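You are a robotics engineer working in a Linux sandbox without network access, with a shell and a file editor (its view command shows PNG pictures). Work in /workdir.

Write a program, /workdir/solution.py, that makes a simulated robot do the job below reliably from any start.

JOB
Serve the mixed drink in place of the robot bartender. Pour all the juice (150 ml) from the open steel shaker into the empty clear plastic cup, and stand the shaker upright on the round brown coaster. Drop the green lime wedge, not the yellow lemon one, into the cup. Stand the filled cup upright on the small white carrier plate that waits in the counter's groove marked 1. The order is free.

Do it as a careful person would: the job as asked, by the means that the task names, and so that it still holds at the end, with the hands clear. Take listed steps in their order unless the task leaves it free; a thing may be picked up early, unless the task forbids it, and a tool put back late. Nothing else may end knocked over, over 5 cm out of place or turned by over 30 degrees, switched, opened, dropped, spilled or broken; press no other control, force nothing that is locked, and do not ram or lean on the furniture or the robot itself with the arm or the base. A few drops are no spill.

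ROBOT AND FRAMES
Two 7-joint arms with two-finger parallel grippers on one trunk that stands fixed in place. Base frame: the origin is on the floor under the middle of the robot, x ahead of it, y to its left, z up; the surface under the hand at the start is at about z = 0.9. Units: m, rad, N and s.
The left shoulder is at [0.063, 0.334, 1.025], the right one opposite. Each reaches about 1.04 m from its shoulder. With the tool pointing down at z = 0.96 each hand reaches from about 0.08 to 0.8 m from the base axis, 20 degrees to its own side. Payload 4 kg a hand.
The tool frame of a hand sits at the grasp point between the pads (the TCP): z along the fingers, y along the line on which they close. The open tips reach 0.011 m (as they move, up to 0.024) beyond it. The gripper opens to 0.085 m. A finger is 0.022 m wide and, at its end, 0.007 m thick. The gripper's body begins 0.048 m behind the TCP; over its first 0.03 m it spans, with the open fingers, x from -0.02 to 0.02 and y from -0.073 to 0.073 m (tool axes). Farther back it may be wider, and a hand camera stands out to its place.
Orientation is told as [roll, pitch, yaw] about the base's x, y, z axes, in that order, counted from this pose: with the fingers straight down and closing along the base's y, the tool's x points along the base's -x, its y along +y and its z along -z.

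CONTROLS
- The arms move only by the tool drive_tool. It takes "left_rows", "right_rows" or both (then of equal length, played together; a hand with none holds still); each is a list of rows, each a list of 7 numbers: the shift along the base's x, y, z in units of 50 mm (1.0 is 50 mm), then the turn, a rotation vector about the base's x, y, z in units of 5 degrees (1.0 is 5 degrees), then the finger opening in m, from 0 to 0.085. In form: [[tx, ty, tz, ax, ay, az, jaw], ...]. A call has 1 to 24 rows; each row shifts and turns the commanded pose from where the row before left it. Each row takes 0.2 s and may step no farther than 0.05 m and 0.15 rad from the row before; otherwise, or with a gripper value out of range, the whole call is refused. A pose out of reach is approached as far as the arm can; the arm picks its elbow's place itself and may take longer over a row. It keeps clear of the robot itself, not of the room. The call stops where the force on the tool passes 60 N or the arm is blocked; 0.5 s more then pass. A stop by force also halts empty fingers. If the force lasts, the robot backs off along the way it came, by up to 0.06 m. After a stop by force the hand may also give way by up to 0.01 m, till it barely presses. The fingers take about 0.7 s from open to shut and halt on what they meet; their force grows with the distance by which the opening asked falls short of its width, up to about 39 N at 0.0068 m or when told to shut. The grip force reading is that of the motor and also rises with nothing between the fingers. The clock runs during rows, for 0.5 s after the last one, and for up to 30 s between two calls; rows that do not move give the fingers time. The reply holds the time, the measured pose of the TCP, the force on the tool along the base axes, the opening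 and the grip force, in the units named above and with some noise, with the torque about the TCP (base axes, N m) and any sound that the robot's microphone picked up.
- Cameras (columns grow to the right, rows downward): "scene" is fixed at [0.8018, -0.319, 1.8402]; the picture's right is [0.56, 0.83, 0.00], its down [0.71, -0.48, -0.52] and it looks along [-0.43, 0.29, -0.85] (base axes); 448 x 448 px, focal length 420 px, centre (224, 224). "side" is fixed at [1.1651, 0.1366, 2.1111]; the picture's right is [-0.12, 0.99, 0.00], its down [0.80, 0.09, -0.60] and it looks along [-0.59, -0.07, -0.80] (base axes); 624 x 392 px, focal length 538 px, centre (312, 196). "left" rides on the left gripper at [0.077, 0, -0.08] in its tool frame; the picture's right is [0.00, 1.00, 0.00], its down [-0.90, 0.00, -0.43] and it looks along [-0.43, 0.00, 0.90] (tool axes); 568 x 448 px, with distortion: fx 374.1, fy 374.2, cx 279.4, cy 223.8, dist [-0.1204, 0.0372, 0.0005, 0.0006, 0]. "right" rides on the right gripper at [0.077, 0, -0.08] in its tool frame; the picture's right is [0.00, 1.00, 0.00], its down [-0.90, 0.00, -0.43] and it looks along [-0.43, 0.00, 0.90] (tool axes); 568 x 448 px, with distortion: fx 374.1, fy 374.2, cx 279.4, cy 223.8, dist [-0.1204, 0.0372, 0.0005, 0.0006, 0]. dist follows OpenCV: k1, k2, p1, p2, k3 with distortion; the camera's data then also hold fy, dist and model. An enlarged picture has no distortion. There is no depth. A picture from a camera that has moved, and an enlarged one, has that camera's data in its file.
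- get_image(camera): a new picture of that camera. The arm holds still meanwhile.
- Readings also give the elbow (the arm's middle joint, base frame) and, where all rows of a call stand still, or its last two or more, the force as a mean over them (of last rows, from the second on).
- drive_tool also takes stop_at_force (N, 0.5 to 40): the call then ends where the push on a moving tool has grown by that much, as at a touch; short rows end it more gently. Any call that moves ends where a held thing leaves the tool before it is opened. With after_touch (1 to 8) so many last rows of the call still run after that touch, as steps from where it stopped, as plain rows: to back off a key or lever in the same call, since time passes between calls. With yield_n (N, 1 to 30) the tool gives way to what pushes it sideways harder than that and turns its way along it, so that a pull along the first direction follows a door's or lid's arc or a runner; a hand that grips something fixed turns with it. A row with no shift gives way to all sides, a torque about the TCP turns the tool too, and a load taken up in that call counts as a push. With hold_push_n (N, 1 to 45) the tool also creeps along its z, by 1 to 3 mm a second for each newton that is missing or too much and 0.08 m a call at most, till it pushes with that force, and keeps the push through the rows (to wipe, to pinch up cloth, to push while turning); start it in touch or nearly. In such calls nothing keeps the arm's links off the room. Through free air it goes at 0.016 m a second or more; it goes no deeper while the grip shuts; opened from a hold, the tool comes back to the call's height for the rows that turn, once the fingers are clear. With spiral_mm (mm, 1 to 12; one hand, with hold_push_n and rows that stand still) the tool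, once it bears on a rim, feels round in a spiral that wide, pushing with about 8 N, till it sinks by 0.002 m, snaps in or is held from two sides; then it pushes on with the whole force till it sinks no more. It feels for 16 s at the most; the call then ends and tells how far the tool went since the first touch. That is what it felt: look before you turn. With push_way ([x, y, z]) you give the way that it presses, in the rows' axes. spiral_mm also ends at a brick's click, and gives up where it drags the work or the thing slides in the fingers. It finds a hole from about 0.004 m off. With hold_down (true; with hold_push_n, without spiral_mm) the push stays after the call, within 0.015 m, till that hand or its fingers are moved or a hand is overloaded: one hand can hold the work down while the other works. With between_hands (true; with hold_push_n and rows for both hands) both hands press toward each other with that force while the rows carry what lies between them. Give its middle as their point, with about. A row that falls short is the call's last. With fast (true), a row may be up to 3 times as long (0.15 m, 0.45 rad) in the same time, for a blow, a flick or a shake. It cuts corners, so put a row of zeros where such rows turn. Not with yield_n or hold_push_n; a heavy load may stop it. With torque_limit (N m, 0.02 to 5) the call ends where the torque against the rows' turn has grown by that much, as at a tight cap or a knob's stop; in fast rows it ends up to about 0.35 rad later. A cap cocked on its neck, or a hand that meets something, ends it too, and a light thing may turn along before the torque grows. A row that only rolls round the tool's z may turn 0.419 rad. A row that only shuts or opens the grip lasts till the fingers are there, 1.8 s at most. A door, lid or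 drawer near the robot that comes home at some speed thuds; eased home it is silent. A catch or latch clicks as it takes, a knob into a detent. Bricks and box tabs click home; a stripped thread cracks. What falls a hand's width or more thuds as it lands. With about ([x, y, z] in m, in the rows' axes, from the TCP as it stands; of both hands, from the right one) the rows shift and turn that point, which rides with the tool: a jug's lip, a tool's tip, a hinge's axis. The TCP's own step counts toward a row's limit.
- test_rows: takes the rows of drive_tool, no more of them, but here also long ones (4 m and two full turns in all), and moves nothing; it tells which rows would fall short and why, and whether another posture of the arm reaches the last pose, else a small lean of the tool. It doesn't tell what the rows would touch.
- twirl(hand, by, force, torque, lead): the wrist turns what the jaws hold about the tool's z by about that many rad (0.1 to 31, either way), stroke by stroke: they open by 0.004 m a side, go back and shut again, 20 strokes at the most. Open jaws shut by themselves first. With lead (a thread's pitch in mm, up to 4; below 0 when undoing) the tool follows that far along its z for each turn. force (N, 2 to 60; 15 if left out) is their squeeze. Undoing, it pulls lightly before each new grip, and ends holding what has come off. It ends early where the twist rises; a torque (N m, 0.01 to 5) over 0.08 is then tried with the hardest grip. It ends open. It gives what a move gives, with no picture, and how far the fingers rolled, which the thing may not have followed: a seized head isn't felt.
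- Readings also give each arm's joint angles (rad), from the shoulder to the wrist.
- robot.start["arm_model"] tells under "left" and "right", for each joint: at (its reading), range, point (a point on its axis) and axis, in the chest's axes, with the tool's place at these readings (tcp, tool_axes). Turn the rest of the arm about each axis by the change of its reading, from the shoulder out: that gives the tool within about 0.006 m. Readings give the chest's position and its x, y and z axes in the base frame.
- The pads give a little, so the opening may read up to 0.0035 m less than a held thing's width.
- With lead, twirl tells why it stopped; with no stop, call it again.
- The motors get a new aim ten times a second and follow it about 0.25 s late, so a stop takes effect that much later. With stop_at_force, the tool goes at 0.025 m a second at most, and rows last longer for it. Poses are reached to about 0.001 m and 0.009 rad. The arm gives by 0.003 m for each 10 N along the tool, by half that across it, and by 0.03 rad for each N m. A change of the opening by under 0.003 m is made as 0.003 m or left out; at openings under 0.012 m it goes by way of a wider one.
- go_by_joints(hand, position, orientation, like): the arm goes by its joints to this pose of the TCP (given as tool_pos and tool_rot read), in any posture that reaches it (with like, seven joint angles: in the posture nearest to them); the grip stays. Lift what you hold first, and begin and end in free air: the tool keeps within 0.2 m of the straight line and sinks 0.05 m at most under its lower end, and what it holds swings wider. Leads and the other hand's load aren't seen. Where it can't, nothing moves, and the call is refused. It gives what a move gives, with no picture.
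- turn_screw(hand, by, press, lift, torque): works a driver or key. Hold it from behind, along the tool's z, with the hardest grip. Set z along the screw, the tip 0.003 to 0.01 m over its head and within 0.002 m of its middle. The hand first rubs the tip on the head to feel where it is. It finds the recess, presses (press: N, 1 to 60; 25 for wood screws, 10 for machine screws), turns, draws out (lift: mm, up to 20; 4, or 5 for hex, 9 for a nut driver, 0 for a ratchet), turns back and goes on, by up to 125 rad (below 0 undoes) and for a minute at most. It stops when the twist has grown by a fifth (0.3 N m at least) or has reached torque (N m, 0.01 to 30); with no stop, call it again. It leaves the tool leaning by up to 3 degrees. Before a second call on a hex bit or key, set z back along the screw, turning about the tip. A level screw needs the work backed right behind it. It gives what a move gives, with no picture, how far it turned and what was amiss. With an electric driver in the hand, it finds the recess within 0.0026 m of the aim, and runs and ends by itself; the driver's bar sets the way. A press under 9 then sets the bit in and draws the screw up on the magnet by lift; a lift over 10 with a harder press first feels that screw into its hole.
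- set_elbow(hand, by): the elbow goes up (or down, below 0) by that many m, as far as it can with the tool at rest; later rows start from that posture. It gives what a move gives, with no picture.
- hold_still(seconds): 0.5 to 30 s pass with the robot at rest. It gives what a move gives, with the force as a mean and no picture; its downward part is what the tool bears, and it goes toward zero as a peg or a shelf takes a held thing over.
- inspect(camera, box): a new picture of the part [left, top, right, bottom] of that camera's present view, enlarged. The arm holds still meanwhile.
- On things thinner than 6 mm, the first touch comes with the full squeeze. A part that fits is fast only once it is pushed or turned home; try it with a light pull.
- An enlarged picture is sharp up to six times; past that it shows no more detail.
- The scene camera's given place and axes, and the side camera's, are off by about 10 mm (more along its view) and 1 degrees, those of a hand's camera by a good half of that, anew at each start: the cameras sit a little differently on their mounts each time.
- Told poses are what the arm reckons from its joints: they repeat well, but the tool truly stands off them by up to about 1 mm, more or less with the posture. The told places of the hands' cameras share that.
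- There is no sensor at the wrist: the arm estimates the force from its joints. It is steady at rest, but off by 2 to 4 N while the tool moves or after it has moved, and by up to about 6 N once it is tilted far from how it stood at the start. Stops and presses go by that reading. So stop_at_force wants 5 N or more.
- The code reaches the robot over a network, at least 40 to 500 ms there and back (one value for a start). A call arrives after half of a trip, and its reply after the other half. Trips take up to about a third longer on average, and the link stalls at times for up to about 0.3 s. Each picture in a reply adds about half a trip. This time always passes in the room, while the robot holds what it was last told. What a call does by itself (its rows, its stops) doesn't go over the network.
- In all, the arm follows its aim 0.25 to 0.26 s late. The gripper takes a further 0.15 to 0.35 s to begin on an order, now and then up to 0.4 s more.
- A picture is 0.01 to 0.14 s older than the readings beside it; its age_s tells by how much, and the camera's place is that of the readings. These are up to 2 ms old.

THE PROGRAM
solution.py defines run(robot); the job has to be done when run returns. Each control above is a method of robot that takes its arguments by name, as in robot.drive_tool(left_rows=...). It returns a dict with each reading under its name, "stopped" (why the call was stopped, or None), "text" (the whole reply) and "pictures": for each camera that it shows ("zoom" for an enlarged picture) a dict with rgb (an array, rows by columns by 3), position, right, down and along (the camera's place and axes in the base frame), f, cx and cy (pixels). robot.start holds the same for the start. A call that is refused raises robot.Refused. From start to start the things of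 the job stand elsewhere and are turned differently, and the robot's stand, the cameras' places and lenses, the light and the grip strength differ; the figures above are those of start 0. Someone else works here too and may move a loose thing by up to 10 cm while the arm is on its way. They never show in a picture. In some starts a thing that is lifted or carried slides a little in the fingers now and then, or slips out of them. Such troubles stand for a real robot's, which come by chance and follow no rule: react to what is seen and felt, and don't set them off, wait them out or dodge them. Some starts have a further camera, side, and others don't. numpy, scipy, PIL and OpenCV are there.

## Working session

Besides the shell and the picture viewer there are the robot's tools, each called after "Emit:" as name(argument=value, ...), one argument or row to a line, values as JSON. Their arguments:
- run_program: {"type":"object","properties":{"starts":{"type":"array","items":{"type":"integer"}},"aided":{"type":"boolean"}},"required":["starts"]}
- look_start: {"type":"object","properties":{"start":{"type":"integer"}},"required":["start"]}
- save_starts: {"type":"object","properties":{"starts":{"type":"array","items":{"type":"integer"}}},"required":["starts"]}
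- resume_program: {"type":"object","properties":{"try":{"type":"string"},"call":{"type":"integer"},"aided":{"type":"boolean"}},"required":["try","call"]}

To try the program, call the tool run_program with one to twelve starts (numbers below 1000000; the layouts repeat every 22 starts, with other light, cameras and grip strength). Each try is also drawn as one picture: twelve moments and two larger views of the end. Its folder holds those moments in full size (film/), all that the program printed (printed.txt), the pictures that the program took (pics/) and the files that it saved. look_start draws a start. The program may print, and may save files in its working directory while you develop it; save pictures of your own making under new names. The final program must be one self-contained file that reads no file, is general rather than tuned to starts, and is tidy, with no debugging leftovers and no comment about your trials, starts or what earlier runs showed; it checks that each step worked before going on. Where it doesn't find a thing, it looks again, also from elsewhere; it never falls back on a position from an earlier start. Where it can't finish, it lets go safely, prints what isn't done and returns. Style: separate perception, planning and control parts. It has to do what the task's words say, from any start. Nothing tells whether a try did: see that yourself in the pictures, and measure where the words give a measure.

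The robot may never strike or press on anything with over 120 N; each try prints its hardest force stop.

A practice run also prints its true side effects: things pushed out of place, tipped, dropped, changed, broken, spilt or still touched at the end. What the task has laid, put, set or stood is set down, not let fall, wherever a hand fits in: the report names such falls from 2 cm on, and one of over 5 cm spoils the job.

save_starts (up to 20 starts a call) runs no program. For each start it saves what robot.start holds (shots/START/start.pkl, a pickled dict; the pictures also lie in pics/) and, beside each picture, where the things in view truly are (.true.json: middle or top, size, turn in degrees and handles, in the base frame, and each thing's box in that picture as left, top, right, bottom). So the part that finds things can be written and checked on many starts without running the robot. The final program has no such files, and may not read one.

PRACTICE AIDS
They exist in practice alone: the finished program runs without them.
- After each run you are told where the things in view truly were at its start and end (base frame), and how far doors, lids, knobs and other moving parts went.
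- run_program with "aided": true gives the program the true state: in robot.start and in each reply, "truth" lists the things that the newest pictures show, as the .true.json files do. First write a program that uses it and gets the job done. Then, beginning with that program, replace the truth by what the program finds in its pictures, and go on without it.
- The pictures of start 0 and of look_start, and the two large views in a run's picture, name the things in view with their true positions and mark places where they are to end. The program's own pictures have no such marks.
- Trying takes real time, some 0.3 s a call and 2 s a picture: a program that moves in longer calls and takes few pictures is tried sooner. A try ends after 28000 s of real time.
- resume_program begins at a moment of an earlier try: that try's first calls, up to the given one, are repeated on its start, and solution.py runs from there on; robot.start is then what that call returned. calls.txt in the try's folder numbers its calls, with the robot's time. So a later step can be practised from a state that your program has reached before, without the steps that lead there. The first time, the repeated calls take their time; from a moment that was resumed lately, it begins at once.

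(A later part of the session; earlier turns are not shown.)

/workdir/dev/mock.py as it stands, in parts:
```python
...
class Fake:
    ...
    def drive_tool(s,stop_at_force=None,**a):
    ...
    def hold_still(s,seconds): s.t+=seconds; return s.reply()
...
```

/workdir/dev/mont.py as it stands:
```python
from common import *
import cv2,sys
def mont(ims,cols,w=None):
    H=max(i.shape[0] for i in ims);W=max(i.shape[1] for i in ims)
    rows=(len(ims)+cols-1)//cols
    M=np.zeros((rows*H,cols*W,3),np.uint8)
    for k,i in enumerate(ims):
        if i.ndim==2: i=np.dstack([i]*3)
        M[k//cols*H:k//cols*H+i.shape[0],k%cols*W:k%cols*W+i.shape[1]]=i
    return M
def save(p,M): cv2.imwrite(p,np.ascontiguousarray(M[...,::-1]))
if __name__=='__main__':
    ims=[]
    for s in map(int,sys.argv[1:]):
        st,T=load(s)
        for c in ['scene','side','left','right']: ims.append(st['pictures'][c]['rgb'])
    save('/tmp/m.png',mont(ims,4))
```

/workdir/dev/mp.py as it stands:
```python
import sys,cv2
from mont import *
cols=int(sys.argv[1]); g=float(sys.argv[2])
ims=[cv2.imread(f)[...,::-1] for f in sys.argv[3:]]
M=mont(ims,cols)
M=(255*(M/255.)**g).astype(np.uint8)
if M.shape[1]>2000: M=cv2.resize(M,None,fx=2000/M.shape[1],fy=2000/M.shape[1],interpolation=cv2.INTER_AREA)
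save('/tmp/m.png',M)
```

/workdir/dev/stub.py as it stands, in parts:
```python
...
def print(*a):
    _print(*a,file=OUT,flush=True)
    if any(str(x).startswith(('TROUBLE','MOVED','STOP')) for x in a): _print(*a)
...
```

Emit:
run_program(
  starts=[220,221,222,223,224,225,226,227,228,229,230,231],
)

```text
start 220: the program ran to its end; ended at 265 s after 144 calls; force stops 0; side effects: none; picture: runs/022_start220/film.png
truly, at the start (base frame, m): left steel shaker middle [0.256, 0.112, 0.982], turned 107.0 degrees; clear plastic cup middle [0.567, 0.005, 0.947], turned -84.0 degrees; coaster middle [0.319, 0.436, 0.903], turned 161.0 degrees; lime wedge middle [0.667, 0.157, 0.91], turned -105.0 degrees; first lane plate top [0.461, -0.32, 0.886], turned -90.0 degrees; left steel shaker lid middle [0.202, 0.096, 1.115], turned to 95.0 degrees (shut 0.0, open 105.0); left steel shaker clip middle [0.304, 0.176, 1.039], turned to 50.0 degrees (shut 0.0, open 50.0); first lane carrier middle [0.479, -0.322, 0.885], slid to 0.9 (shut 0.0, open 0.9); lemon wedge middle [0.6, 0.272, 0.912], turned -90.0 degrees
truly, at the end (base frame, m): left steel shaker middle [0.319, 0.438, 0.988], turned -11.0 degrees; clear plastic cup middle [0.461, -0.32, 0.933], turned -84.0 degrees; coaster middle [0.319, 0.436, 0.903], turned 161.0 degrees; lime wedge middle [0.46, -0.32, 0.897], turned 134.0 degrees; first lane plate top [0.461, -0.32, 0.886], turned -90.0 degrees; left steel shaker lid middle [0.331, 0.493, 1.121], turned to 95.6 degrees (shut 0.0, open 105.0); left steel shaker clip middle [0.352, 0.365, 1.045], turned to 50.0 degrees (shut 0.0, open 50.0)
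truly, parts that move: left steel shaker lid turns from 0 (shut) to 105 (open) degrees: 95 at the start, 95 to 95.8 on the way, 95.6 at the end; left steel shaker clip turns from 0 (shut) to 50 (open) degrees: 50 at the start, 50 to 50 on the way, 50 at the end; first lane carrier slides from 0 (shut) to 900 (open) mm: 900 at the start, 899.9 to 900 on the way, 899.9 at the end

start 221: the program ran to its end; ended at 263 s after 142 calls; force stops 0; side effects: none; picture: runs/022_start221/film.png
truly, at the start (base frame, m): left steel shaker middle [0.483, 0.134, 0.982], turned -142.0 degrees; clear plastic cup middle [0.383, -0.033, 0.947], turned 101.0 degrees; coaster middle [0.406, 0.376, 0.903], turned 174.0 degrees; lime wedge middle [0.609, -0.047, 0.91], turned 176.0 degrees; first lane plate top [0.461, -0.27, 0.886], turned -90.0 degrees; left steel shaker clip middle [0.407, 0.158, 1.039], turned to 50.0 degrees (shut 0.0, open 50.0); left steel shaker lid middle [0.518, 0.09, 1.115], turned to 95.0 degrees (shut 0.0, open 105.0); first lane carrier middle [0.479, -0.272, 0.885], slid to 0.9 (shut 0.0, open 0.9)
truly, at the end (base frame, m): left steel shaker middle [0.407, 0.374, 0.988], turned -111.0 degrees; clear plastic cup middle [0.46, -0.269, 0.933], turned 84.0 degrees; coaster middle [0.407, 0.376, 0.903], turned 174.0 degrees; lime wedge middle [0.466, -0.275, 0.897], turned -133.0 degrees; first lane plate top [0.461, -0.27, 0.886], turned -90.0 degrees; left steel shaker clip middle [0.33, 0.354, 1.045], turned to 50.0 degrees (shut 0.0, open 50.0); left steel shaker lid middle [0.46, 0.354, 1.121], turned to 94.8 degrees (shut 0.0, open 105.0)
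truly, parts that move: left steel shaker clip turns from 0 (shut) to 50 (open) degrees: 50 at the start, 50 to 50 on the way, 50 at the end; left steel shaker lid turns from 0 (shut) to 105 (open) degrees: 95 at the start, 94.8 to 95.1 on the way, 94.8 at the end; first lane carrier slides from 0 (shut) to 900 (open) mm: 900 at the start, 899.8 to 900 on the way, 899.8 at the end

start 222: the program ran to its end; ended at 274 s after 146 calls; force stops 0; side effects: none; picture: runs/022_start222/film.png
truly, at the start (base frame, m): left steel shaker middle [0.373, 0.29, 0.982], turned -154.0 degrees; clear plastic cup middle [0.45, -0.125, 0.947], turned -90.0 degrees; coaster middle [0.603, 0.388, 0.903], turned -10.0 degrees; lime wedge middle [0.405, -0.029, 0.91], turned -78.0 degrees; first lane plate top [0.511, -0.27, 0.886], turned -90.0 degrees; left steel shaker lid middle [0.397, 0.239, 1.115], turned to 95.0 degrees (shut 0.0, open 105.0); left steel shaker clip middle [0.303, 0.328, 1.039], turned to 50.0 degrees (shut 0.0, open 50.0); first lane carrier middle [0.529, -0.272, 0.885], slid to 0.9 (shut 0.0, open 0.9); lemon wedge middle [0.65, 0.075, 0.912], turned -90.0 degrees
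truly, at the end (base frame, m): left steel shaker middle [0.605, 0.386, 0.988], turned -153.0 degrees; clear plastic cup middle [0.512, -0.269, 0.933], turned -69.0 degrees; coaster middle [0.603, 0.387, 0.903], turned -10.0 degrees; lime wedge middle [0.519, -0.266, 0.897], turned -64.0 degrees; first lane plate top [0.511, -0.27, 0.886], turned -90.0 degrees
truly, parts that move: left steel shaker lid turns from 0 (shut) to 105 (open) degrees: 95 at the start, 95 to 95.1 on the way, 95.1 at the end; left steel shaker clip turns from 0 (shut) to 50 (open) degrees: 50 at the start, 50 to 50 on the way, 50 at the end; first lane carrier slides from 0 (shut) to 900 (open) mm: 900 at the start, 900 to 900 on the way, 900 at the end

start 223: the program ran to its end; ended at 315 s after 170 calls; force stops 0; side effects: none; picture: runs/022_start223/film.png
truly, at the start (base frame, m): left steel shaker middle [0.537, 0.393, 0.982], turned 160.0 degrees; clear plastic cup middle [0.535, 0.046, 0.947], turned 104.0 degrees; coaster middle [0.699, 0.512, 0.903], turned 35.0 degrees; lime wedge middle [0.375, 0.165, 0.91], turned -69.0 degrees; first lane plate top [0.511, -0.27, 0.886], turned -90.0 degrees; left steel shaker clip middle [0.516, 0.469, 1.039], turned to 50.0 degrees (shut 0.0, open 50.0); left steel shaker lid middle [0.517, 0.34, 1.115], turned to 95.0 degrees (shut 0.0, open 105.0); first lane carrier middle [0.529, -0.272, 0.885], slid to 0.9 (shut 0.0, open 0.9)
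truly, at the end (base frame, m): left steel shaker middle [0.701, 0.51, 0.988], turned -149.0 degrees; clear plastic cup middle [0.511, -0.27, 0.933], turned 124.0 degrees; coaster middle [0.699, 0.512, 0.903], turned 35.0 degrees; lime wedge middle [0.511, -0.265, 0.897], turned -2.0 degrees; first lane plate top [0.512, -0.27, 0.886], turned -90.0 degrees; left steel shaker clip middle [0.628, 0.542, 1.045], turned to 50.0 degrees (shut 0.0, open 50.0)
truly, parts that move: left steel shaker clip turns from 0 (shut) to 50 (open) degrees: 50 at the start, 50 to 50 on the way, 50 at the end; left steel shaker lid turns from 0 (shut) to 105 (open) degrees: 95 at the start, 94.7 to 95 on the way, 94.8 at the end; first lane carrier slides from 0 (shut) to 900 (open) mm: 900 at the start, 899.5 to 900 on the way, 899.5 at the end

start 224: the program ran to its end; ended at 282 s after 141 calls; force stops 0; side effects: none; picture: runs/022_start224/film.png
truly, at the start (base frame, m): left steel shaker middle [0.496, 0.07, 0.982], turned 158.0 degrees; clear plastic cup middle [0.415, -0.077, 0.947], turned -157.0 degrees; coaster middle [0.592, 0.389, 0.903], turned -161.0 degrees; lime wedge middle [0.62, 0.14, 0.91], turned 120.0 degrees; first lane plate top [0.411, -0.319, 0.886], turned -90.0 degrees; left steel shaker lid middle [0.474, 0.018, 1.115], turned to 95.0 degrees (shut 0.0, open 105.0); left steel shaker clip middle [0.478, 0.147, 1.039], turned to 50.0 degrees (shut 0.0, open 50.0); first lane carrier middle [0.429, -0.322, 0.885], slid to 0.9 (shut 0.0, open 0.9); lemon wedge middle [0.692, 0.1, 0.912], turned -90.0 degrees
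truly, at the end (base frame, m): left steel shaker middle [0.587, 0.39, 0.988], turned 90.0 degrees; clear plastic cup middle [0.412, -0.323, 0.933], turned -155.0 degrees; coaster middle [0.591, 0.389, 0.903], turned -161.0 degrees; lime wedge middle [0.418, -0.334, 0.907], turned -155.0 degrees; first lane plate top [0.412, -0.32, 0.886], turned -90.0 degrees; left steel shaker lid middle [0.531, 0.39, 1.121], turned to 94.8 degrees (shut 0.0, open 105.0)
truly, parts that move: left steel shaker lid turns from 0 (shut) to 105 (open) degrees: 95 at the start, 94.7 to 95 on the way, 94.8 at the end; left steel shaker clip turns from 0 (shut) to 50 (open) degrees: 50 at the start, 50 to 50 on the way, 50 at the end; first lane carrier slides from 0 (shut) to 900 (open) mm: 900 at the start, 898.8 to 900 on the way, 899 at the end

start 225: the program ran to its end; ended at 269 s after 144 calls; force stops 0; side effects: none; picture: runs/022_start225/film.png
truly, at the start (base frame, m): left steel shaker middle [0.423, 0.107, 0.982], turned -95.0 degrees; clear plastic cup middle [0.4, -0.155, 0.947], turned -90.0 degrees; coaster middle [0.602, 0.392, 0.903], turned -2.0 degrees; lime wedge middle [0.441, 0.002, 0.91], turned 120.0 degrees; first lane plate top [0.461, -0.27, 0.886], turned -90.0 degrees; left steel shaker lid middle [0.479, 0.102, 1.115], turned to 95.0 degrees (shut 0.0, open 105.0); left steel shaker clip middle [0.354, 0.067, 1.039], turned to 50.0 degrees (shut 0.0, open 50.0); first lane carrier middle [0.479, -0.272, 0.885], slid to 0.9 (shut 0.0, open 0.9); lemon wedge middle [0.6, 0.045, 0.912], turned -90.0 degrees
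truly, at the end (base frame, m): left steel shaker middle [0.603, 0.396, 0.988], turned -9.0 degrees; clear plastic cup middle [0.46, -0.269, 0.933], turned -90.0 degrees; coaster middle [0.602, 0.392, 0.903], turned -2.0 degrees; lime wedge middle [0.447, -0.27, 0.907], turned 93.0 degrees; first lane plate top [0.462, -0.27, 0.886], turned -90.0 degrees; left steel shaker lid middle [0.612, 0.452, 1.121], turned to 94.8 degrees (shut 0.0, open 105.0)
truly, parts that move: left steel shaker lid turns from 0 (shut) to 105 (open) degrees: 95 at the start, 94.8 to 95 on the way, 94.8 at the end; left steel shaker clip turns from 0 (shut) to 50 (open) degrees: 50 at the start, 50 to 50 on the way, 50 at the end; first lane carrier slides from 0 (shut) to 900 (open) mm: 900 at the start, 899.5 to 900 on the way, 899.5 at the end

start 226: the program ran to its end; ended at 274 s after 151 calls; force stops 0; side effects: none; picture: runs/022_start226/film.png
truly, at the start (base frame, m): left steel shaker middle [0.495, -0.014, 0.982], turned -17.0 degrees; clear plastic cup middle [0.407, -0.157, 0.947], turned 171.0 degrees; coaster middle [0.585, 0.218, 0.903], turned 140.0 degrees; lime wedge middle [0.668, -0.041, 0.91], turned 180.0 degrees; first lane plate top [0.511, -0.369, 0.886], turned -90.0 degrees; left steel shaker lid middle [0.511, 0.04, 1.115], turned to 95.0 degrees (shut 0.0, open 105.0); left steel shaker clip middle [0.52, -0.089, 1.039], turned to 50.0 degrees (shut 0.0, open 50.0); first lane carrier middle [0.529, -0.372, 0.885], slid to 0.9 (shut 0.0, open 0.9)
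truly, at the end (base frame, m): left steel shaker middle [0.585, 0.218, 0.988], turned 170.0 degrees; clear plastic cup middle [0.51, -0.369, 0.933], turned -170.0 degrees; coaster middle [0.585, 0.218, 0.903], turned 140.0 degrees; lime wedge middle [0.503, -0.372, 0.897], turned 117.0 degrees; first lane plate top [0.511, -0.369, 0.886], turned -90.0 degrees
truly, parts that move: left steel shaker lid turns from 0 (shut) to 105 (open) degrees: 95 at the start, 94.9 to 95.2 on the way, 94.9 at the end; left steel shaker clip turns from 0 (shut) to 50 (open) degrees: 50 at the start, 50 to 50 on the way, 50 at the end; first lane carrier slides from 0 (shut) to 900 (open) mm: 900 at the start, 900 to 900 on the way, 900 at the end

start 227: the program ran to its end; ended at 410 s after 298 calls; force stops 0; side effects: shaker left tipped; spilled 149 ml or g; shaker left is still touched; shaker left lid is still touched; shaker left was dropped, not set down; something was spilt; picture: runs/022_start227/film.png
truly, at the start (base frame, m): left steel shaker middle [0.355, 0.228, 0.982], turned -63.0 degrees; clear plastic cup middle [0.295, -0.066, 0.947], turned 11.0 degrees; coaster middle [0.459, 0.439, 0.903], turned 104.0 degrees; lime wedge middle [0.6, 0.05, 0.91], turned -57.0 degrees; first lane plate top [0.461, -0.319, 0.886], turned -90.0 degrees; left steel shaker lid middle [0.405, 0.253, 1.115], turned to 95.0 degrees (shut 0.0, open 105.0); left steel shaker clip middle [0.318, 0.157, 1.039], turned to 50.0 degrees (shut 0.0, open 50.0); first lane carrier middle [0.479, -0.322, 0.885], slid to 0.9 (shut 0.0, open 0.9); lemon wedge middle [0.6, 0.138, 0.912], turned -90.0 degrees
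truly, at the end (base frame, m): left steel shaker middle [-0.034, 0.123, 0.787], turned 60.0 degrees; clear plastic cup middle [0.293, -0.065, 0.947], turned 12.0 degrees; coaster middle [0.459, 0.439, 0.903], turned 104.0 degrees; lime wedge middle [0.306, -0.071, 0.92], turned -117.0 degrees; first lane plate top [0.461, -0.319, 0.886], turned -90.0 degrees
truly, parts that move: left steel shaker lid turns from 0 (shut) to 105 (open) degrees: 95 at the start, 95 to 95 on the way, 95 at the end; left steel shaker clip turns from 0 (shut) to 50 (open) degrees: 50 at the start, 50 to 50 on the way, 50 at the end; first lane carrier slides from 0 (shut) to 900 (open) mm: 900 at the start, 900 to 900 on the way, 900 at the end
Not done: pour the juice (not found: shaker).
Not done: stand the shaker on the coaster (the juice is not poured yet).
Not done: stand the cup on the carrier plate (the juice is not poured yet).

start 228: the program ran to its end; ended at 392 s after 177 calls; force stops 0; side effects: none; picture: runs/022_start228/film.png
truly, at the start (base frame, m): left steel shaker middle [0.218, 0.055, 0.982], turned -73.0 degrees; clear plastic cup middle [0.241, -0.11, 0.947], turned -12.0 degrees; coaster middle [0.449, 0.215, 0.903], turned 12.0 degrees; lime wedge middle [0.347, -0.027, 0.91], turned -153.0 degrees; first lane plate top [0.411, -0.319, 0.886], turned -90.0 degrees; left steel shaker lid middle [0.272, 0.071, 1.115], turned to 95.0 degrees (shut 0.0, open 105.0); left steel shaker clip middle [0.17, -0.009, 1.039], turned to 50.0 degrees (shut 0.0, open 50.0); lemon wedge middle [0.409, 0.1, 0.912], turned -90.0 degrees; first lane carrier middle [0.429, -0.322, 0.885], slid to 0.9 (shut 0.0, open 0.9)
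truly, at the end (base frame, m): left steel shaker middle [0.451, 0.209, 0.988], turned -131.0 degrees; clear plastic cup middle [0.411, -0.317, 0.933], turned -67.0 degrees; coaster middle [0.451, 0.215, 0.903], turned 12.0 degrees; lime wedge middle [0.413, -0.33, 0.906], turned -170.0 degrees; first lane plate top [0.413, -0.32, 0.886], turned -90.0 degrees
truly, parts that move: left steel shaker lid turns from 0 (shut) to 105 (open) degrees: 95 at the start, 95 to 97.9 on the way, 97.9 at the end; left steel shaker clip turns from 0 (shut) to 50 (open) degrees: 50 at the start, 50 to 50 on the way, 50 at the end; first lane carrier slides from 0 (shut) to 900 (open) mm: 900 at the start, 898.4 to 900 on the way, 898.5 at the end

start 229: the program ran to its end; ended at 306 s after 144 calls; force stops 0; side effects: none; picture: runs/022_start229/film.png
truly, at the start (base frame, m): left steel shaker middle [0.354, 0.26, 0.982], turned -14.0 degrees; clear plastic cup middle [0.373, -0.012, 0.947], turned 45.0 degrees; coaster middle [0.29, 0.495, 0.903], turned -138.0 degrees; lime wedge middle [0.605, 0.036, 0.91], turned 104.0 degrees; first lane plate top [0.461, -0.269, 0.886], turned -90.0 degrees; left steel shaker lid middle [0.368, 0.315, 1.115], turned to 95.0 degrees (shut 0.0, open 105.0); left steel shaker clip middle [0.384, 0.187, 1.039], turned to 50.0 degrees (shut 0.0, open 50.0); first lane carrier middle [0.479, -0.272, 0.885], slid to 0.9 (shut 0.0, open 0.9); lemon wedge middle [0.6, 0.28, 0.912], turned -90.0 degrees
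truly, at the end (base frame, m): left steel shaker middle [0.286, 0.498, 0.988], turned 29.0 degrees; clear plastic cup middle [0.462, -0.271, 0.933], turned 66.0 degrees; coaster middle [0.291, 0.498, 0.903], turned -138.0 degrees; lime wedge middle [0.461, -0.283, 0.907], turned 170.0 degrees; first lane plate top [0.461, -0.269, 0.886], turned -90.0 degrees; left steel shaker lid middle [0.259, 0.548, 1.121], turned to 95.0 degrees (shut 0.0, open 105.0); left steel shaker clip middle [0.358, 0.464, 1.045], turned to 50.0 degrees (shut 0.0, open 50.0)
truly, parts that move: left steel shaker lid turns from 0 (shut) to 105 (open) degrees: 95 at the start, 94.9 to 95 on the way, 95 at the end; left steel shaker clip turns from 0 (shut) to 50 (open) degrees: 50 at the start, 50 to 50 on the way, 50 at the end; first lane carrier slides from 0 (shut) to 900 (open) mm: 900 at the start, 900 to 900 on the way, 900 at the end

start 230: the program ran to its end; ended at 273 s after 147 calls; force stops 0; side effects: none; picture: runs/022_start230/film.png
truly, at the start (base frame, m): left steel shaker middle [0.281, 0.104, 0.982], turned -83.0 degrees; clear plastic cup middle [0.378, -0.062, 0.947], turned 163.0 degrees; coaster middle [0.447, 0.247, 0.903], turned -175.0 degrees; lime wedge middle [0.502, -0.007, 0.91], turned 43.0 degrees; first lane plate top [0.461, -0.32, 0.886], turned -90.0 degrees; left steel shaker lid middle [0.337, 0.11, 1.115], turned to 95.0 degrees (shut 0.0, open 105.0); left steel shaker clip middle [0.222, 0.05, 1.039], turned to 50.0 degrees (shut 0.0, open 50.0); lemon wedge middle [0.506, 0.1, 0.912], turned -90.0 degrees; first lane carrier middle [0.479, -0.322, 0.885], slid to 0.9 (shut 0.0, open 0.9)
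truly, at the end (base frame, m): left steel shaker middle [0.44, 0.25, 0.988], turned 71.0 degrees; clear plastic cup middle [0.462, -0.321, 0.933], turned -177.0 degrees; coaster middle [0.447, 0.247, 0.903], turned -175.0 degrees; lime wedge middle [0.465, -0.318, 0.897], turned -34.0 degrees; first lane plate top [0.461, -0.32, 0.886], turned -90.0 degrees; left steel shaker lid middle [0.386, 0.269, 1.121], turned to 94.9 degrees (shut 0.0, open 105.0)
truly, parts that move: left steel shaker lid turns from 0 (shut) to 105 (open) degrees: 95 at the start, 94.8 to 95 on the way, 94.9 at the end; left steel shaker clip turns from 0 (shut) to 50 (open) degrees: 50 at the start, 50 to 50 on the way, 50 at the end; first lane carrier slides from 0 (shut) to 900 (open) mm: 900 at the start, 899.9 to 900 on the way, 899.9 at the end

start 231: the program ran to its end; ended at 304 s after 146 calls; force stops 0; side effects: none; picture: runs/022_start231/film.png
truly, at the start (base frame, m): left steel shaker middle [0.4, 0.354, 0.982], turned 104.0 degrees; clear plastic cup middle [0.486, -0.025, 0.947], turned -126.0 degrees; coaster middle [0.559, 0.5, 0.903], turned 95.0 degrees; lime wedge middle [0.636, 0.115, 0.91], turned 91.0 degrees; first lane plate top [0.511, -0.319, 0.886], turned -90.0 degrees; left steel shaker lid middle [0.345, 0.34, 1.115], turned to 95.0 degrees (shut 0.0, open 105.0); left steel shaker clip middle [0.451, 0.414, 1.039], turned to 50.0 degrees (shut 0.0, open 50.0); first lane carrier middle [0.529, -0.322, 0.885], slid to 0.9 (shut 0.0, open 0.9); lemon wedge middle [0.65, 0.221, 0.912], turned -90.0 degrees
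truly, at the end (base frame, m): left steel shaker middle [0.552, 0.499, 0.988], turned 109.0 degrees; clear plastic cup middle [0.511, -0.318, 0.933], turned -144.0 degrees; coaster middle [0.559, 0.5, 0.903], turned 95.0 degrees; lime wedge middle [0.509, -0.317, 0.897], turned 81.0 degrees; first lane plate top [0.513, -0.32, 0.886], turned -90.0 degrees; left steel shaker lid middle [0.499, 0.481, 1.121], turned to 94.6 degrees (shut 0.0, open 105.0); left steel shaker clip middle [0.599, 0.563, 1.045], turned to 50.0 degrees (shut 0.0, open 50.0)
truly, parts that move: left steel shaker lid turns from 0 (shut) to 105 (open) degrees: 95 at the start, 94.6 to 95 on the way, 94.6 at the end; left steel shaker clip turns from 0 (shut) to 50 (open) degrees: 50 at the start, 50 to 50 on the way, 50 at the end; first lane carrier slides from 0 (shut) to 900 (open) mm: 900 at the start, 897.9 to 900 on the way, 897.9 at the end
```

View /workdir/runs/022_start227/film.png

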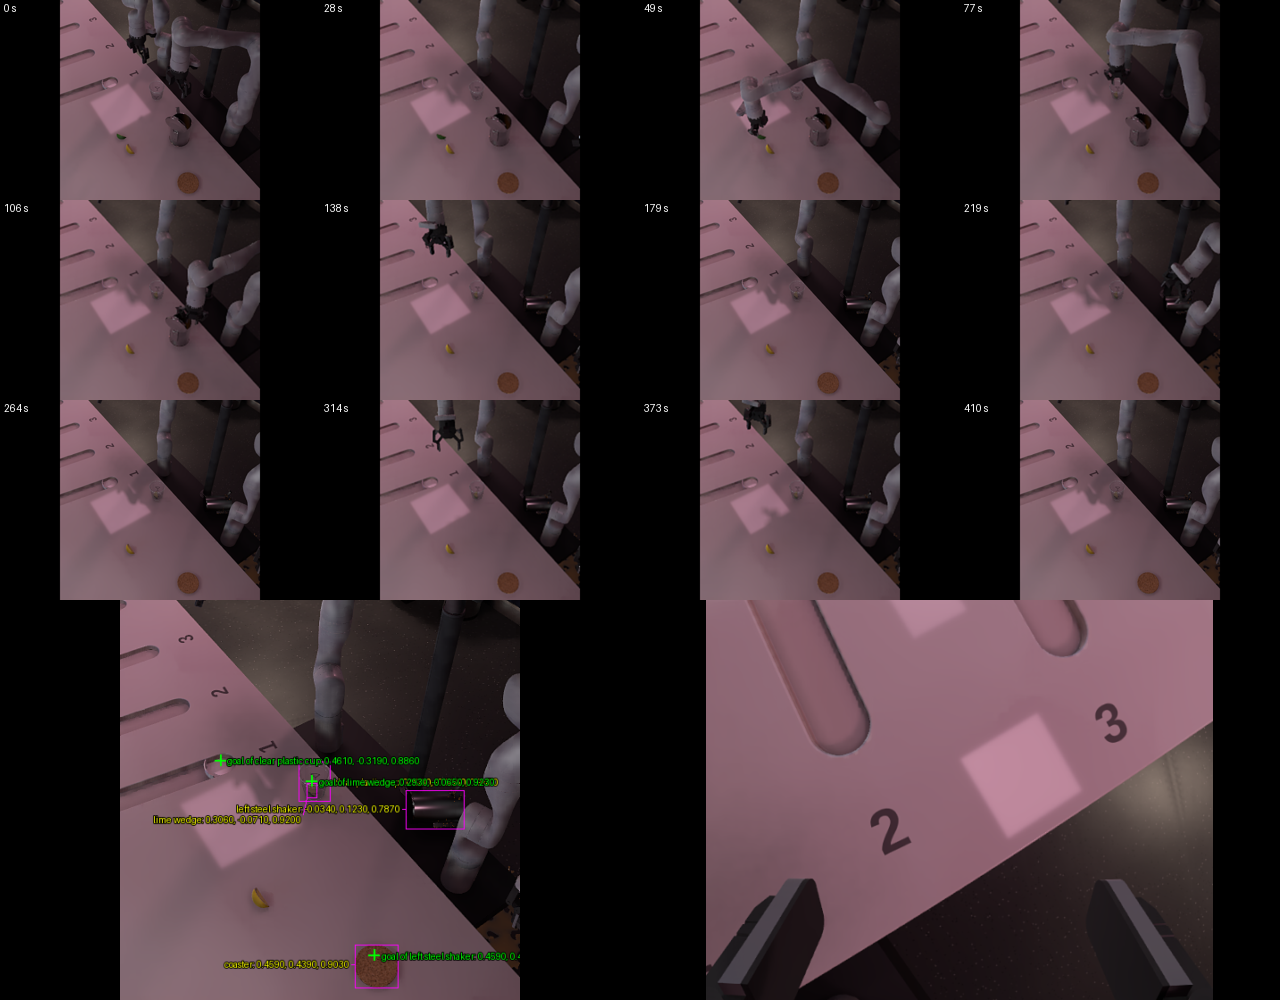

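```bash
cd /workdir/runs/022_start227; cut -c1-200 calls.txt | sed -n 35,100p; ls pics | head -80
```

```text
35 60.7 s get_image
36 63.9 s drive_tool
37 65.2 s drive_tool
38 68.0 s drive_tool
39 68.1 s get_image
40 76.7 s test_rows
41 78.7 s drive_tool
42 78.8 s get_image
43 79.7 s test_rows
44 83.7 s drive_tool
45 83.8 s get_image
46 84.5 s test_rows
47 87.0 s drive_tool
48 87.1 s get_image
49 87.8 s test_rows
50 92.2 s drive_tool
51 92.3 s get_image
52 95.5 s test_rows
53 99.3 s drive_tool
54 103.1 s drive_tool
55 103.2 s get_image
56 105.6 s drive_tool
57 109.4 s drive_tool
58 110.8 s drive_tool
59 112.8 s drive_tool
60 112.9 s get_image
61 113.5 s test_rows
62 117.3 s drive_tool
63 119.3 s drive_tool
64 120.5 s drive_tool
65 122.9 s drive_tool
66 123.0 s test_rows
67 124.8 s drive_tool
68 125.2 s test_rows
69 127.8 s drive_tool
70 127.9 s get_image
71 128.3 s test_rows
72 130.3 s drive_tool
73 130.4 s get_image
74 130.7 s test_rows
75 133.7 s drive_tool
76 134.1 s test_rows
77 137.8 s drive_tool
78 137.9 s get_image
79 138.4 s test_rows
80 140.6 s drive_tool
81 140.7 s get_image
82 140.9 s test_rows
83 143.9 s drive_tool
84 144.0 s get_image
85 144.2 s get_image
86 146.3 s test_rows
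87 149.5 s drive_tool
88 149.6 s get_image
89 149.9 s test_rows
90 152.1 s drive_tool
91 152.2 s get_image
92 152.7 s test_rows
93 155.5 s drive_tool
94 155.6 s get_image
95 156.0 s test_rows
96 158.8 s drive_tool
97 158.9 s get_image
98 159.2 s test_rows
99 161.9 s drive_tool
100 165.3 s go_by_joints
000_left.json
000_left.png
000_right.json
000_right.png
000_scene.json
000_scene.png
000_side.json
000_side.png
007_left.json
007_left.png
011_left.json
011_left.png
017_right.json
017_right.png
020_right.json
020_right.png
024_scene.json
024_scene.png
025_side.json
025_side.png
029_left.json
029_left.png
033_left.json
033_left.png
040_left.json
040_left.png
044_left.json
044_left.png
049_left.json
049_left.png
053_left.json
053_left.png
057_left.json
057_left.png
060_left.json
060_left.png
064_left.json
064_left.png
069_left.json
069_left.png
076_left.json
076_left.png
088_left.json
088_left.png
091_left.json
091_left.png
097_right.json
097_right.png
100_right.json
100_right.png
103_scene.json
103_scene.png
104_side.json
104_side.png
107_left.json
107_left.png
111_left.json
111_left.png
114_left.json
114_left.png
117_left.json
117_left.png
124_right.json
124_right.png
128_right.json
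128_right.png
131_right.json
131_right.png
134_scene.json
134_scene.png
135_side.json
135_side.png
138_left.json
138_left.png
142_left.json
142_left.png
147_right.json
147_right.png
151_right.json
151_right.png
```

```bash
cd /workdir/dev; python3 mp.py 2 0.6 ../runs/022_start227/pics/060_left.png ../runs/022_start227/pics/064_left.png ../runs/022_start227/pics/069_left.png ../runs/022_start227/pics/076_left.png; ls ../runs/022_start227/film; cp ../solution.py /tmp/final_022.py; cat > ../solution.py <<'E'
def run(robot):
    print(robot.start["text"][:1500])
    for t in robot.start.get("truth") or []:
        if "shaker" in t["name"]: print(t)
    for c in ("left","scene","side"):
        r=robot.get_image(camera=c)
    print([t for t in r["truth"] if t["name"]=="left steel shaker"])
E
```

```text
00_0s.png
01_28s.png
02_49s.png
03_77s.png
04_106s.png
05_138s.png
06_179s.png
07_219s.png
08_264s.png
09_314s.png
10_373s.png
11_410s.png
```

View /tmp/m.png

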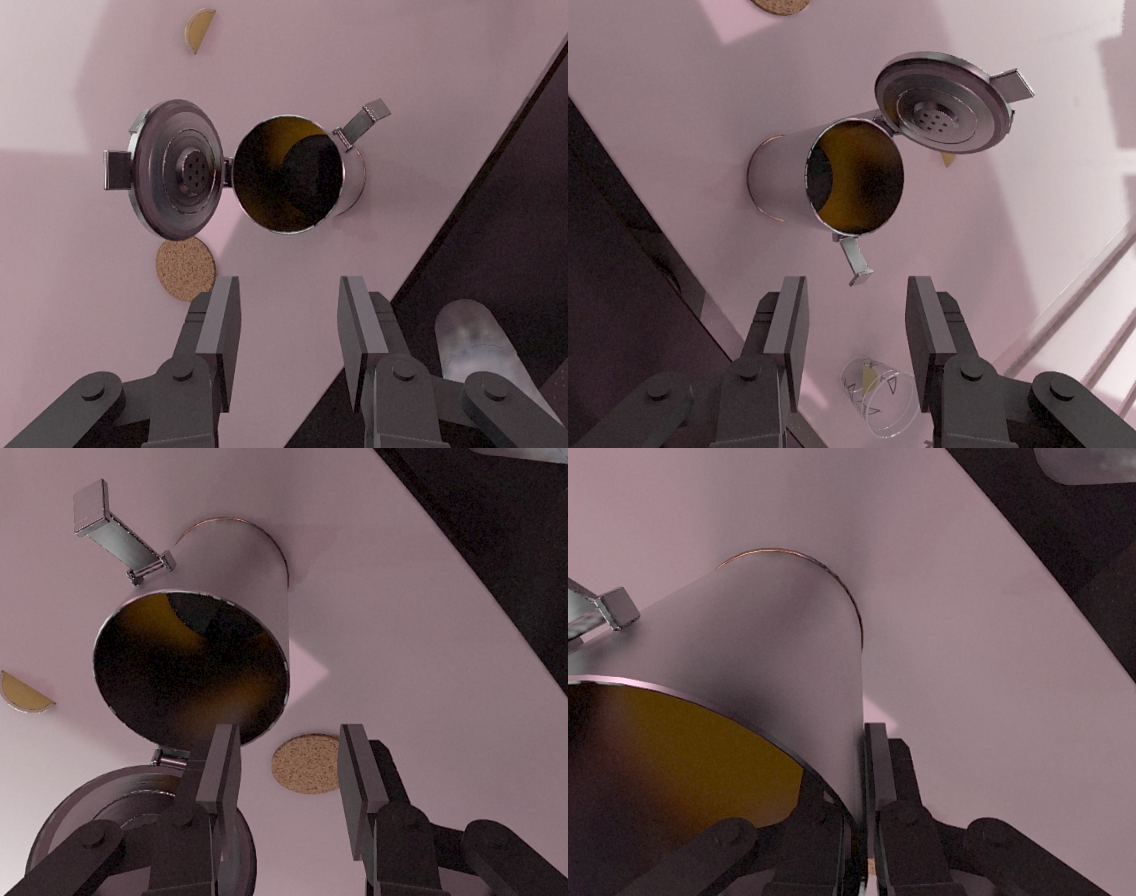

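Emit:
resume_program(
  try="022_start227",
  call=62,
  aided=true,
)

```text
start 227: the program ran to its end; ended at 118 s after 3 calls; force stops 0; side effects: shaker left is still touched; picture: runs/023_start227/film.png
truly, at the start (base frame, m): left steel shaker middle [0.355, 0.228, 0.982], turned -63.0 degrees; clear plastic cup middle [0.295, -0.066, 0.947], turned 11.0 degrees; coaster middle [0.459, 0.439, 0.903], turned 104.0 degrees; lime wedge middle [0.6, 0.05, 0.91], turned -57.0 degrees; first lane plate top [0.461, -0.319, 0.886], turned -90.0 degrees; left steel shaker lid middle [0.405, 0.253, 1.115], turned to 95.0 degrees (shut 0.0, open 105.0); left steel shaker clip middle [0.318, 0.157, 1.039], turned to 50.0 degrees (shut 0.0, open 50.0); first lane carrier middle [0.479, -0.322, 0.885], slid to 0.9 (shut 0.0, open 0.9); lemon wedge middle [0.6, 0.138, 0.912], turned -90.0 degrees
truly, at the end (base frame, m): left steel shaker middle [0.219, 0.186, 1.057], turned 6.0 degrees; clear plastic cup middle [0.293, -0.065, 0.947], turned 12.0 degrees; coaster middle [0.459, 0.439, 0.903], turned 104.0 degrees; lime wedge middle [0.306, -0.071, 0.92], turned -117.0 degrees; first lane plate top [0.461, -0.319, 0.886], turned -90.0 degrees; left steel shaker clip middle [0.292, 0.127, 1.086], turned to 50.0 degrees (shut 0.0, open 50.0); left steel shaker lid middle [0.275, 0.246, 1.177], turned to 95.0 degrees (shut 0.0, open 105.0)
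truly, parts that move: left steel shaker lid turns from 0 (shut) to 105 (open) degrees: 95 at the start, 95 to 95 on the way, 95 at the end; left steel shaker clip turns from 0 (shut) to 50 (open) degrees: 50 at the start, 50 to 50 on the way, 50 at the end; first lane carrier slides from 0 (shut) to 900 (open) mm: 900 at the start, 900 to 900 on the way, 900 at the end
time_s: 117.3
left_tool_pos: [0.2006, 0.1655, 1.1198]
left_tool_rot: [0.447, -0.15, 1.906]
left_force: [0.4, -1.1, -6.1]
left_moment: [0.28, 0.23, -0.16]
left_width: 0.0047
left_gripper_force: 20.1
left_joint angles: [0.52, 0.03, 0.005, 1.7, -0.244, 1.815, 0.677]
left_elbow: [0.074, 0.328, 1.4449]
right_tool_pos: [0.2996, -0.66, 1.2392]
right_tool_rot: [0.121, 0.417, 2.646]
right_force: [1.2, 0.9, 0.5]
right_moment: [-0.18, 0.24, 0.08]
right_width: 0.0853
right_gripper_force: 0.1
right_joint angles: [-0.302, -0.096, 0.628, 1.405, -0.009, 1.386, 0.419]
right_elbow: [0.0232, -0.325, 1.444]
left joints allow a turn about the tool's z of: [2.269, -3.665]
chest position: [-0.0, -0.0, 1.0246]
chest axes: [[1.0, 0.0, 0.0], [0.0, 1.0, 0.0], [0.0, 0.0, 1.0]]
{'name': 'left steel shaker', 'centre': [0.219, 0.186, 1.057], 'size': [0.105, 0.117, 0.164], 'yaw': 6.0, 'tilt': 27, 'foot_top_z': [0.959, 1.155]}
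{'name': 'left steel shaker clip', 'centre': [0.292, 0.127, 1.086], 'handles': [[0.304, 0.114, 1.084]], 'moves': 'turns', 'axis': [0.64, 0.68, -0.35], 'pivot': [0.273, 0.142, 1.079], 'now': 50.0, 'shut_open': [0.0, 50.0]}
{'name': 'left steel shaker lid', 'centre': [0.275, 0.246, 1.176], 'handles': [[0.303, 0.254, 1.232]], 'moves': 'turns', 'axis': [-0.88, -0.09, 0.46], 'pivot': [0.249, 0.239, 1.126], 'now': 95.0, 'shut_open': [0.0, 105.0]}
[{'name': 'left steel shaker', 'centre': [0.219, 0.186, 1.057], 'size': [0.105, 0.117, 0.164], 'yaw': 6.0, 'tilt': 27, 'foot_top_z': [0.959, 1.155]}]
```

Emit:
resume_program(
  try="022_start227",
  call=63,
  aided=true,
)

```text
start 227: the program ran to its end; ended at 120 s after 3 calls; force stops 0; side effects: shaker left tipped; spilled 147 ml or g; shaker left is still touched; shaker left was dropped, not set down; something was spilt; picture: runs/024_start227/film.png
truly, at the start (base frame, m): left steel shaker middle [0.355, 0.228, 0.982], turned -63.0 degrees; clear plastic cup middle [0.295, -0.066, 0.947], turned 11.0 degrees; coaster middle [0.459, 0.439, 0.903], turned 104.0 degrees; lime wedge middle [0.6, 0.05, 0.91], turned -57.0 degrees; first lane plate top [0.461, -0.319, 0.886], turned -90.0 degrees; left steel shaker lid middle [0.405, 0.253, 1.115], turned to 95.0 degrees (shut 0.0, open 105.0); left steel shaker clip middle [0.318, 0.157, 1.039], turned to 50.0 degrees (shut 0.0, open 50.0); first lane carrier middle [0.479, -0.322, 0.885], slid to 0.9 (shut 0.0, open 0.9); lemon wedge middle [0.6, 0.138, 0.912], turned -90.0 degrees
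truly, at the end (base frame, m): left steel shaker middle [-0.034, 0.122, 0.787], turned 60.0 degrees; clear plastic cup middle [0.293, -0.065, 0.947], turned 12.0 degrees; coaster middle [0.459, 0.439, 0.903], turned 104.0 degrees; lime wedge middle [0.306, -0.071, 0.92], turned -117.0 degrees; first lane plate top [0.461, -0.319, 0.886], turned -90.0 degrees; left steel shaker clip middle [-0.098, 0.13, 0.862], turned to 50.0 degrees (shut 0.0, open 50.0)
truly, parts that move: left steel shaker lid turns from 0 (shut) to 105 (open) degrees: 95 at the start, 95 to 95 on the way, 95 at the end; left steel shaker clip turns from 0 (shut) to 50 (open) degrees: 50 at the start, 50 to 50 on the way, 50 at the end; first lane carrier slides from 0 (shut) to 900 (open) mm: 900 at the start, 900 to 900 on the way, 900 at the end
time_s: 119.3
left_tool_pos: [0.1846, 0.0367, 1.1398]
left_tool_rot: [0.633, -0.216, 2.367]
left_force: [0.7, -0.1, -0.7]
left_moment: [0.22, 0.19, -0.26]
left_width: 0.0
left_gripper_force: 16.0
left_joint angles: [0.572, 0.106, -0.03, 1.656, -0.588, 1.688, 0.124]
left_elbow: [0.1, 0.31, 1.4429]
right_tool_pos: [0.2997, -0.6598, 1.2393]
right_tool_rot: [0.121, 0.417, 2.646]
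right_force: [0.3, 0.0, -0.7]
right_moment: [-0.06, -0.04, -0.07]
right_width: 0.0853
right_gripper_force: 0.1
right_joint angles: [-0.302, -0.096, 0.628, 1.405, -0.009, 1.386, 0.417]
right_elbow: [0.0232, -0.325, 1.444]
left joints allow a turn about the tool's z of: [2.967, -3.142]
chest position: [-0.0, -0.0, 1.0246]
chest axes: [[1.0, 0.0, 0.0], [0.0, 1.0, -0.0001], [0.0, 0.0001, 1.0]]
heard: thud
stopped in row 7 (left hand): the held thing left the tool; the commanded pose is now the measured one
{'name': 'left steel shaker', 'centre': [-0.03, 0.127, 0.79], 'size': [0.105, 0.117, 0.164], 'yaw': 59.0, 'tilt': 90, 'foot_top_z': [0.711, 0.868]}
{'name': 'left steel shaker clip', 'centre': [-0.087, 0.143, 0.868], 'handles': [[-0.092, 0.143, 0.885]], 'moves': 'turns', 'axis': [0.51, 0.85, 0.15], 'pivot': [-0.073, 0.138, 0.848], 'now': 50.0, 'shut_open': [0.0, 50.0]}
[{'name': 'left steel shaker', 'centre': [-0.033, 0.124, 0.788], 'size': [0.105, 0.117, 0.164], 'yaw': 60.0, 'tilt': 91, 'foot_top_z': [0.709, 0.866]}]
```

```bash
cd /workdir; cat > solution.py <<'E'
import numpy as np
from scipy.spatial.transform import Rotation
def run(robot):
    def show(r):
        R=Rotation.from_euler("xyz",r["left_tool_rot"]).as_matrix()@np.diag([-1,1,-1])
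        t=[t for t in r.get("truth") or [] if t["name"]=="left steel shaker"]
        print(r["time_s"],r["left_width"],r["left_gripper_force"],r["left_force"],t and (np.round((np.array(t[0]["centre"])-r["left_tool_pos"])@R,3),t[0]["tilt"]))
    show(robot.start)
    for i in range(10):
        robot.hold_still(seconds=1.0)
        show(robot.get_image(camera="left"))
E
```

```text
(no output)
```

Emit:
resume_program(
  try="022_start227",
  call=59,
  aided=true,
)

```text
start 227: the program crashed; ended at 115 s after 2 calls; force stops 0; side effects: shaker left is still touched; picture: runs/025_start227/film.png
truly, at the start (base frame, m): left steel shaker middle [0.355, 0.228, 0.982], turned -63.0 degrees; clear plastic cup middle [0.295, -0.066, 0.947], turned 11.0 degrees; coaster middle [0.459, 0.439, 0.903], turned 104.0 degrees; lime wedge middle [0.6, 0.05, 0.91], turned -57.0 degrees; first lane plate top [0.461, -0.319, 0.886], turned -90.0 degrees; left steel shaker lid middle [0.405, 0.253, 1.115], turned to 95.0 degrees (shut 0.0, open 105.0); left steel shaker clip middle [0.318, 0.157, 1.039], turned to 50.0 degrees (shut 0.0, open 50.0); first lane carrier middle [0.479, -0.322, 0.885], slid to 0.9 (shut 0.0, open 0.9); lemon wedge middle [0.6, 0.138, 0.912], turned -90.0 degrees
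truly, at the end (base frame, m): left steel shaker middle [0.354, 0.229, 1.025], turned -63.0 degrees; clear plastic cup middle [0.293, -0.065, 0.947], turned 12.0 degrees; coaster middle [0.459, 0.439, 0.903], turned 104.0 degrees; lime wedge middle [0.306, -0.071, 0.92], turned -117.0 degrees; first lane plate top [0.461, -0.319, 0.886], turned -90.0 degrees; left steel shaker clip middle [0.318, 0.158, 1.082], turned to 50.0 degrees (shut 0.0, open 50.0); left steel shaker lid middle [0.406, 0.253, 1.158], turned to 95.0 degrees (shut 0.0, open 105.0); lemon wedge middle [0.6, 0.138, 0.912], turned -90.0 degrees
truly, parts that move: left steel shaker lid turns from 0 (shut) to 105 (open) degrees: 95 at the start, 95 to 95 on the way, 95 at the end; left steel shaker clip turns from 0 (shut) to 50 (open) degrees: 50 at the start, 50 to 50 on the way, 50 at the end; first lane carrier slides from 0 (shut) to 900 (open) mm: 900 at the start, 900 to 900 on the way, 900 at the end
112.8 0.0047 20.1 [0.7, -0.5, -4.0] (array([-0.005, -0.049,  0.047]), 1)
Traceback (most recent call last):
  File "solution.py", line 11, in run
    show(robot.get_image(camera="left"))
    ~~~~^^^^^^^^^^^^^^^^^^^^^^^^^^^^^^^^
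  File "solution.py", line 5, in show
    R=Rotation.from_euler("xyz",r["left_tool_rot"]).as_matrix()@np.diag([-1,1,-1])
                                ~^^^^^^^^^^^^^^^^^
KeyError: 'left_tool_rot'
```

Emit:
resume_program(
  try="022_start227",
  call=62,
  aided=true,
)

```text
start 227: the program crashed; ended at 119 s after 2 calls; force stops 0; side effects: shaker left is still touched; picture: runs/026_start227/film.png
truly, at the start (base frame, m): left steel shaker middle [0.355, 0.228, 0.982], turned -63.0 degrees; clear plastic cup middle [0.295, -0.066, 0.947], turned 11.0 degrees; coaster middle [0.459, 0.439, 0.903], turned 104.0 degrees; lime wedge middle [0.6, 0.05, 0.91], turned -57.0 degrees; first lane plate top [0.461, -0.319, 0.886], turned -90.0 degrees; left steel shaker lid middle [0.405, 0.253, 1.115], turned to 95.0 degrees (shut 0.0, open 105.0); left steel shaker clip middle [0.318, 0.157, 1.039], turned to 50.0 degrees (shut 0.0, open 50.0); first lane carrier middle [0.479, -0.322, 0.885], slid to 0.9 (shut 0.0, open 0.9); lemon wedge middle [0.6, 0.138, 0.912], turned -90.0 degrees
truly, at the end (base frame, m): left steel shaker middle [0.218, 0.186, 1.055], turned 7.0 degrees; clear plastic cup middle [0.293, -0.065, 0.947], turned 12.0 degrees; coaster middle [0.459, 0.439, 0.903], turned 104.0 degrees; lime wedge middle [0.306, -0.071, 0.92], turned -117.0 degrees; first lane plate top [0.461, -0.319, 0.886], turned -90.0 degrees; left steel shaker clip middle [0.292, 0.129, 1.084], turned to 50.0 degrees (shut 0.0, open 50.0); left steel shaker lid middle [0.272, 0.247, 1.175], turned to 95.0 degrees (shut 0.0, open 105.0)
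truly, parts that move: left steel shaker lid turns from 0 (shut) to 105 (open) degrees: 95 at the start, 95 to 95 on the way, 95 at the end; left steel shaker clip turns from 0 (shut) to 50 (open) degrees: 50 at the start, 50 to 50 on the way, 50 at the end; first lane carrier slides from 0 (shut) to 900 (open) mm: 900 at the start, 900 to 900 on the way, 900 at the end
117.3 0.0045 20.0 [1.2, -1.3, -5.4] (array([-0.003, -0.049,  0.05 ]), 27)
Traceback (most recent call last):
  File "solution.py", line 11, in run
    show(robot.get_image(camera="left"))
    ~~~~^^^^^^^^^^^^^^^^^^^^^^^^^^^^^^^^
  File "solution.py", line 5, in show
    R=Rotation.from_euler("xyz",r["left_tool_rot"]).as_matrix()@np.diag([-1,1,-1])
                                ~^^^^^^^^^^^^^^^^^
KeyError: 'left_tool_rot'
```

```bash
cd /workdir; cat > solution.py <<'E'
import numpy as np
from scipy.spatial.transform import Rotation
def run(robot):
    def show(r):
        R=Rotation.from_euler("xyz",r["left_tool_rot"]).as_matrix()@np.diag([-1,1,-1])
        t=[t for t in r.get("truth") or [] if t["name"]=="left steel shaker"]
        print(r["time_s"],r["left_tool_pos"],r["left_width"],r["left_gripper_force"],r["left_force"],t and (np.round((np.array(t[0]["centre"])-r["left_tool_pos"])@R,3),t[0]["tilt"]),r["stopped"],r.get("heard"))
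    s=robot.start; show(s)
    d=(np.array([0.1846, 0.0367, 1.1398])-s["left_tool_pos"])/0.05
    w=(Rotation.from_euler("xyz",[0.633,-0.216,2.367])*Rotation.from_euler("xyz",s["left_tool_rot"]).inv()).as_rotvec()/np.radians(5)
    for i in range(7):
        r=robot.drive_tool(left_rows=[[*(d/14),*(w/14),0.0]]*2)
        r.update(truth=robot.get_image(camera="left")["truth"]); show(r)
        if r["stopped"]: break
E
```

```text
(no output)
```

Emit:
resume_program(
  try="022_start227",
  call=62,
  aided=true,
)

```text
start 227: the program ran to its end; ended at 121 s after 6 calls; force stops 0; side effects: shaker left tipped; spilled 101 ml or g; shaker left was dropped, not set down; something was spilt; picture: runs/027_start227/film.png
truly, at the start (base frame, m): left steel shaker middle [0.355, 0.228, 0.982], turned -63.0 degrees; clear plastic cup middle [0.295, -0.066, 0.947], turned 11.0 degrees; coaster middle [0.459, 0.439, 0.903], turned 104.0 degrees; lime wedge middle [0.6, 0.05, 0.91], turned -57.0 degrees; first lane plate top [0.461, -0.319, 0.886], turned -90.0 degrees; left steel shaker lid middle [0.405, 0.253, 1.115], turned to 95.0 degrees (shut 0.0, open 105.0); left steel shaker clip middle [0.318, 0.157, 1.039], turned to 50.0 degrees (shut 0.0, open 50.0); first lane carrier middle [0.479, -0.322, 0.885], slid to 0.9 (shut 0.0, open 0.9); lemon wedge middle [0.6, 0.138, 0.912], turned -90.0 degrees
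truly, at the end (base frame, m): left steel shaker middle [-0.093, 0.125, 0.794], turned 103.0 degrees; clear plastic cup middle [0.293, -0.065, 0.947], turned 12.0 degrees; coaster middle [0.459, 0.439, 0.903], turned 104.0 degrees; lime wedge middle [0.306, -0.071, 0.92], turned -117.0 degrees; first lane plate top [0.461, -0.319, 0.886], turned -90.0 degrees; left steel shaker clip middle [-0.147, 0.133, 0.875], turned to 50.0 degrees (shut 0.0, open 50.0)
truly, parts that move: left steel shaker lid turns from 0 (shut) to 105 (open) degrees: 95 at the start, 84.1 to 95 on the way, 84.1 at the end; left steel shaker clip turns from 0 (shut) to 50 (open) degrees: 50 at the start, 50 to 50 on the way, 50 at the end; first lane carrier slides from 0 (shut) to 900 (open) mm: 900 at the start, 900 to 900 on the way, 900 at the end
117.3 [0.2006, 0.1655, 1.1198] 0.0047 20.1 [0.4, -1.1, -6.1] (array([-0.004, -0.049,  0.047]), 27) None None
118.3 [0.1989, 0.1473, 1.1232] 0.0047 19.5 [-0.1, 0.8, -5.6] (array([-0.004, -0.049,  0.048]), 29) None None
119.4 [0.1964, 0.1288, 1.1259] 0.0047 19.7 [0.0, -0.4, -6.0] (array([-0.003, -0.049,  0.048]), 30) None None
120.8 [0.1942, 0.1105, 1.1285] 0.0 16.0 [0.5, -0.7, 0.9] (array([-0.078,  0.017,  0.388]), 59) stopped in row 2 (left hand): the held thing left the tool; the commanded pose is now the measured one thud
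```

```bash
cd /workdir; cat > solution.py <<'E'
import numpy as np
from scipy.spatial.transform import Rotation
def run(robot):
    def show(r):
        R=Rotation.from_euler("xyz",r["left_tool_rot"]).as_matrix()@np.diag([-1,1,-1])
        t=[t for t in r.get("truth") or [] if t["name"]=="left steel shaker"]
        print(r["time_s"],r["left_tool_pos"],r["left_width"],r["left_gripper_force"],r["left_force"],t and (np.round((np.array(t[0]["centre"])-r["left_tool_pos"])@R,3),t[0]["tilt"]),r["stopped"],r.get("heard"))
    s=robot.start; show(s)
    for d in [(0.3,-0.4,0)]*2+[(0,0.5,0)]*3+[(0,-0.5,0)]*3:
        r=robot.drive_tool(left_rows=[[*(k*np.array(d)),0,0,0,0.0] for k in (.3,.7,1,.7,.3)])
        r.update(truth=robot.get_image(camera="left")["truth"]); show(r)
        if r["stopped"]: break
E
```

```text
(no output)
```

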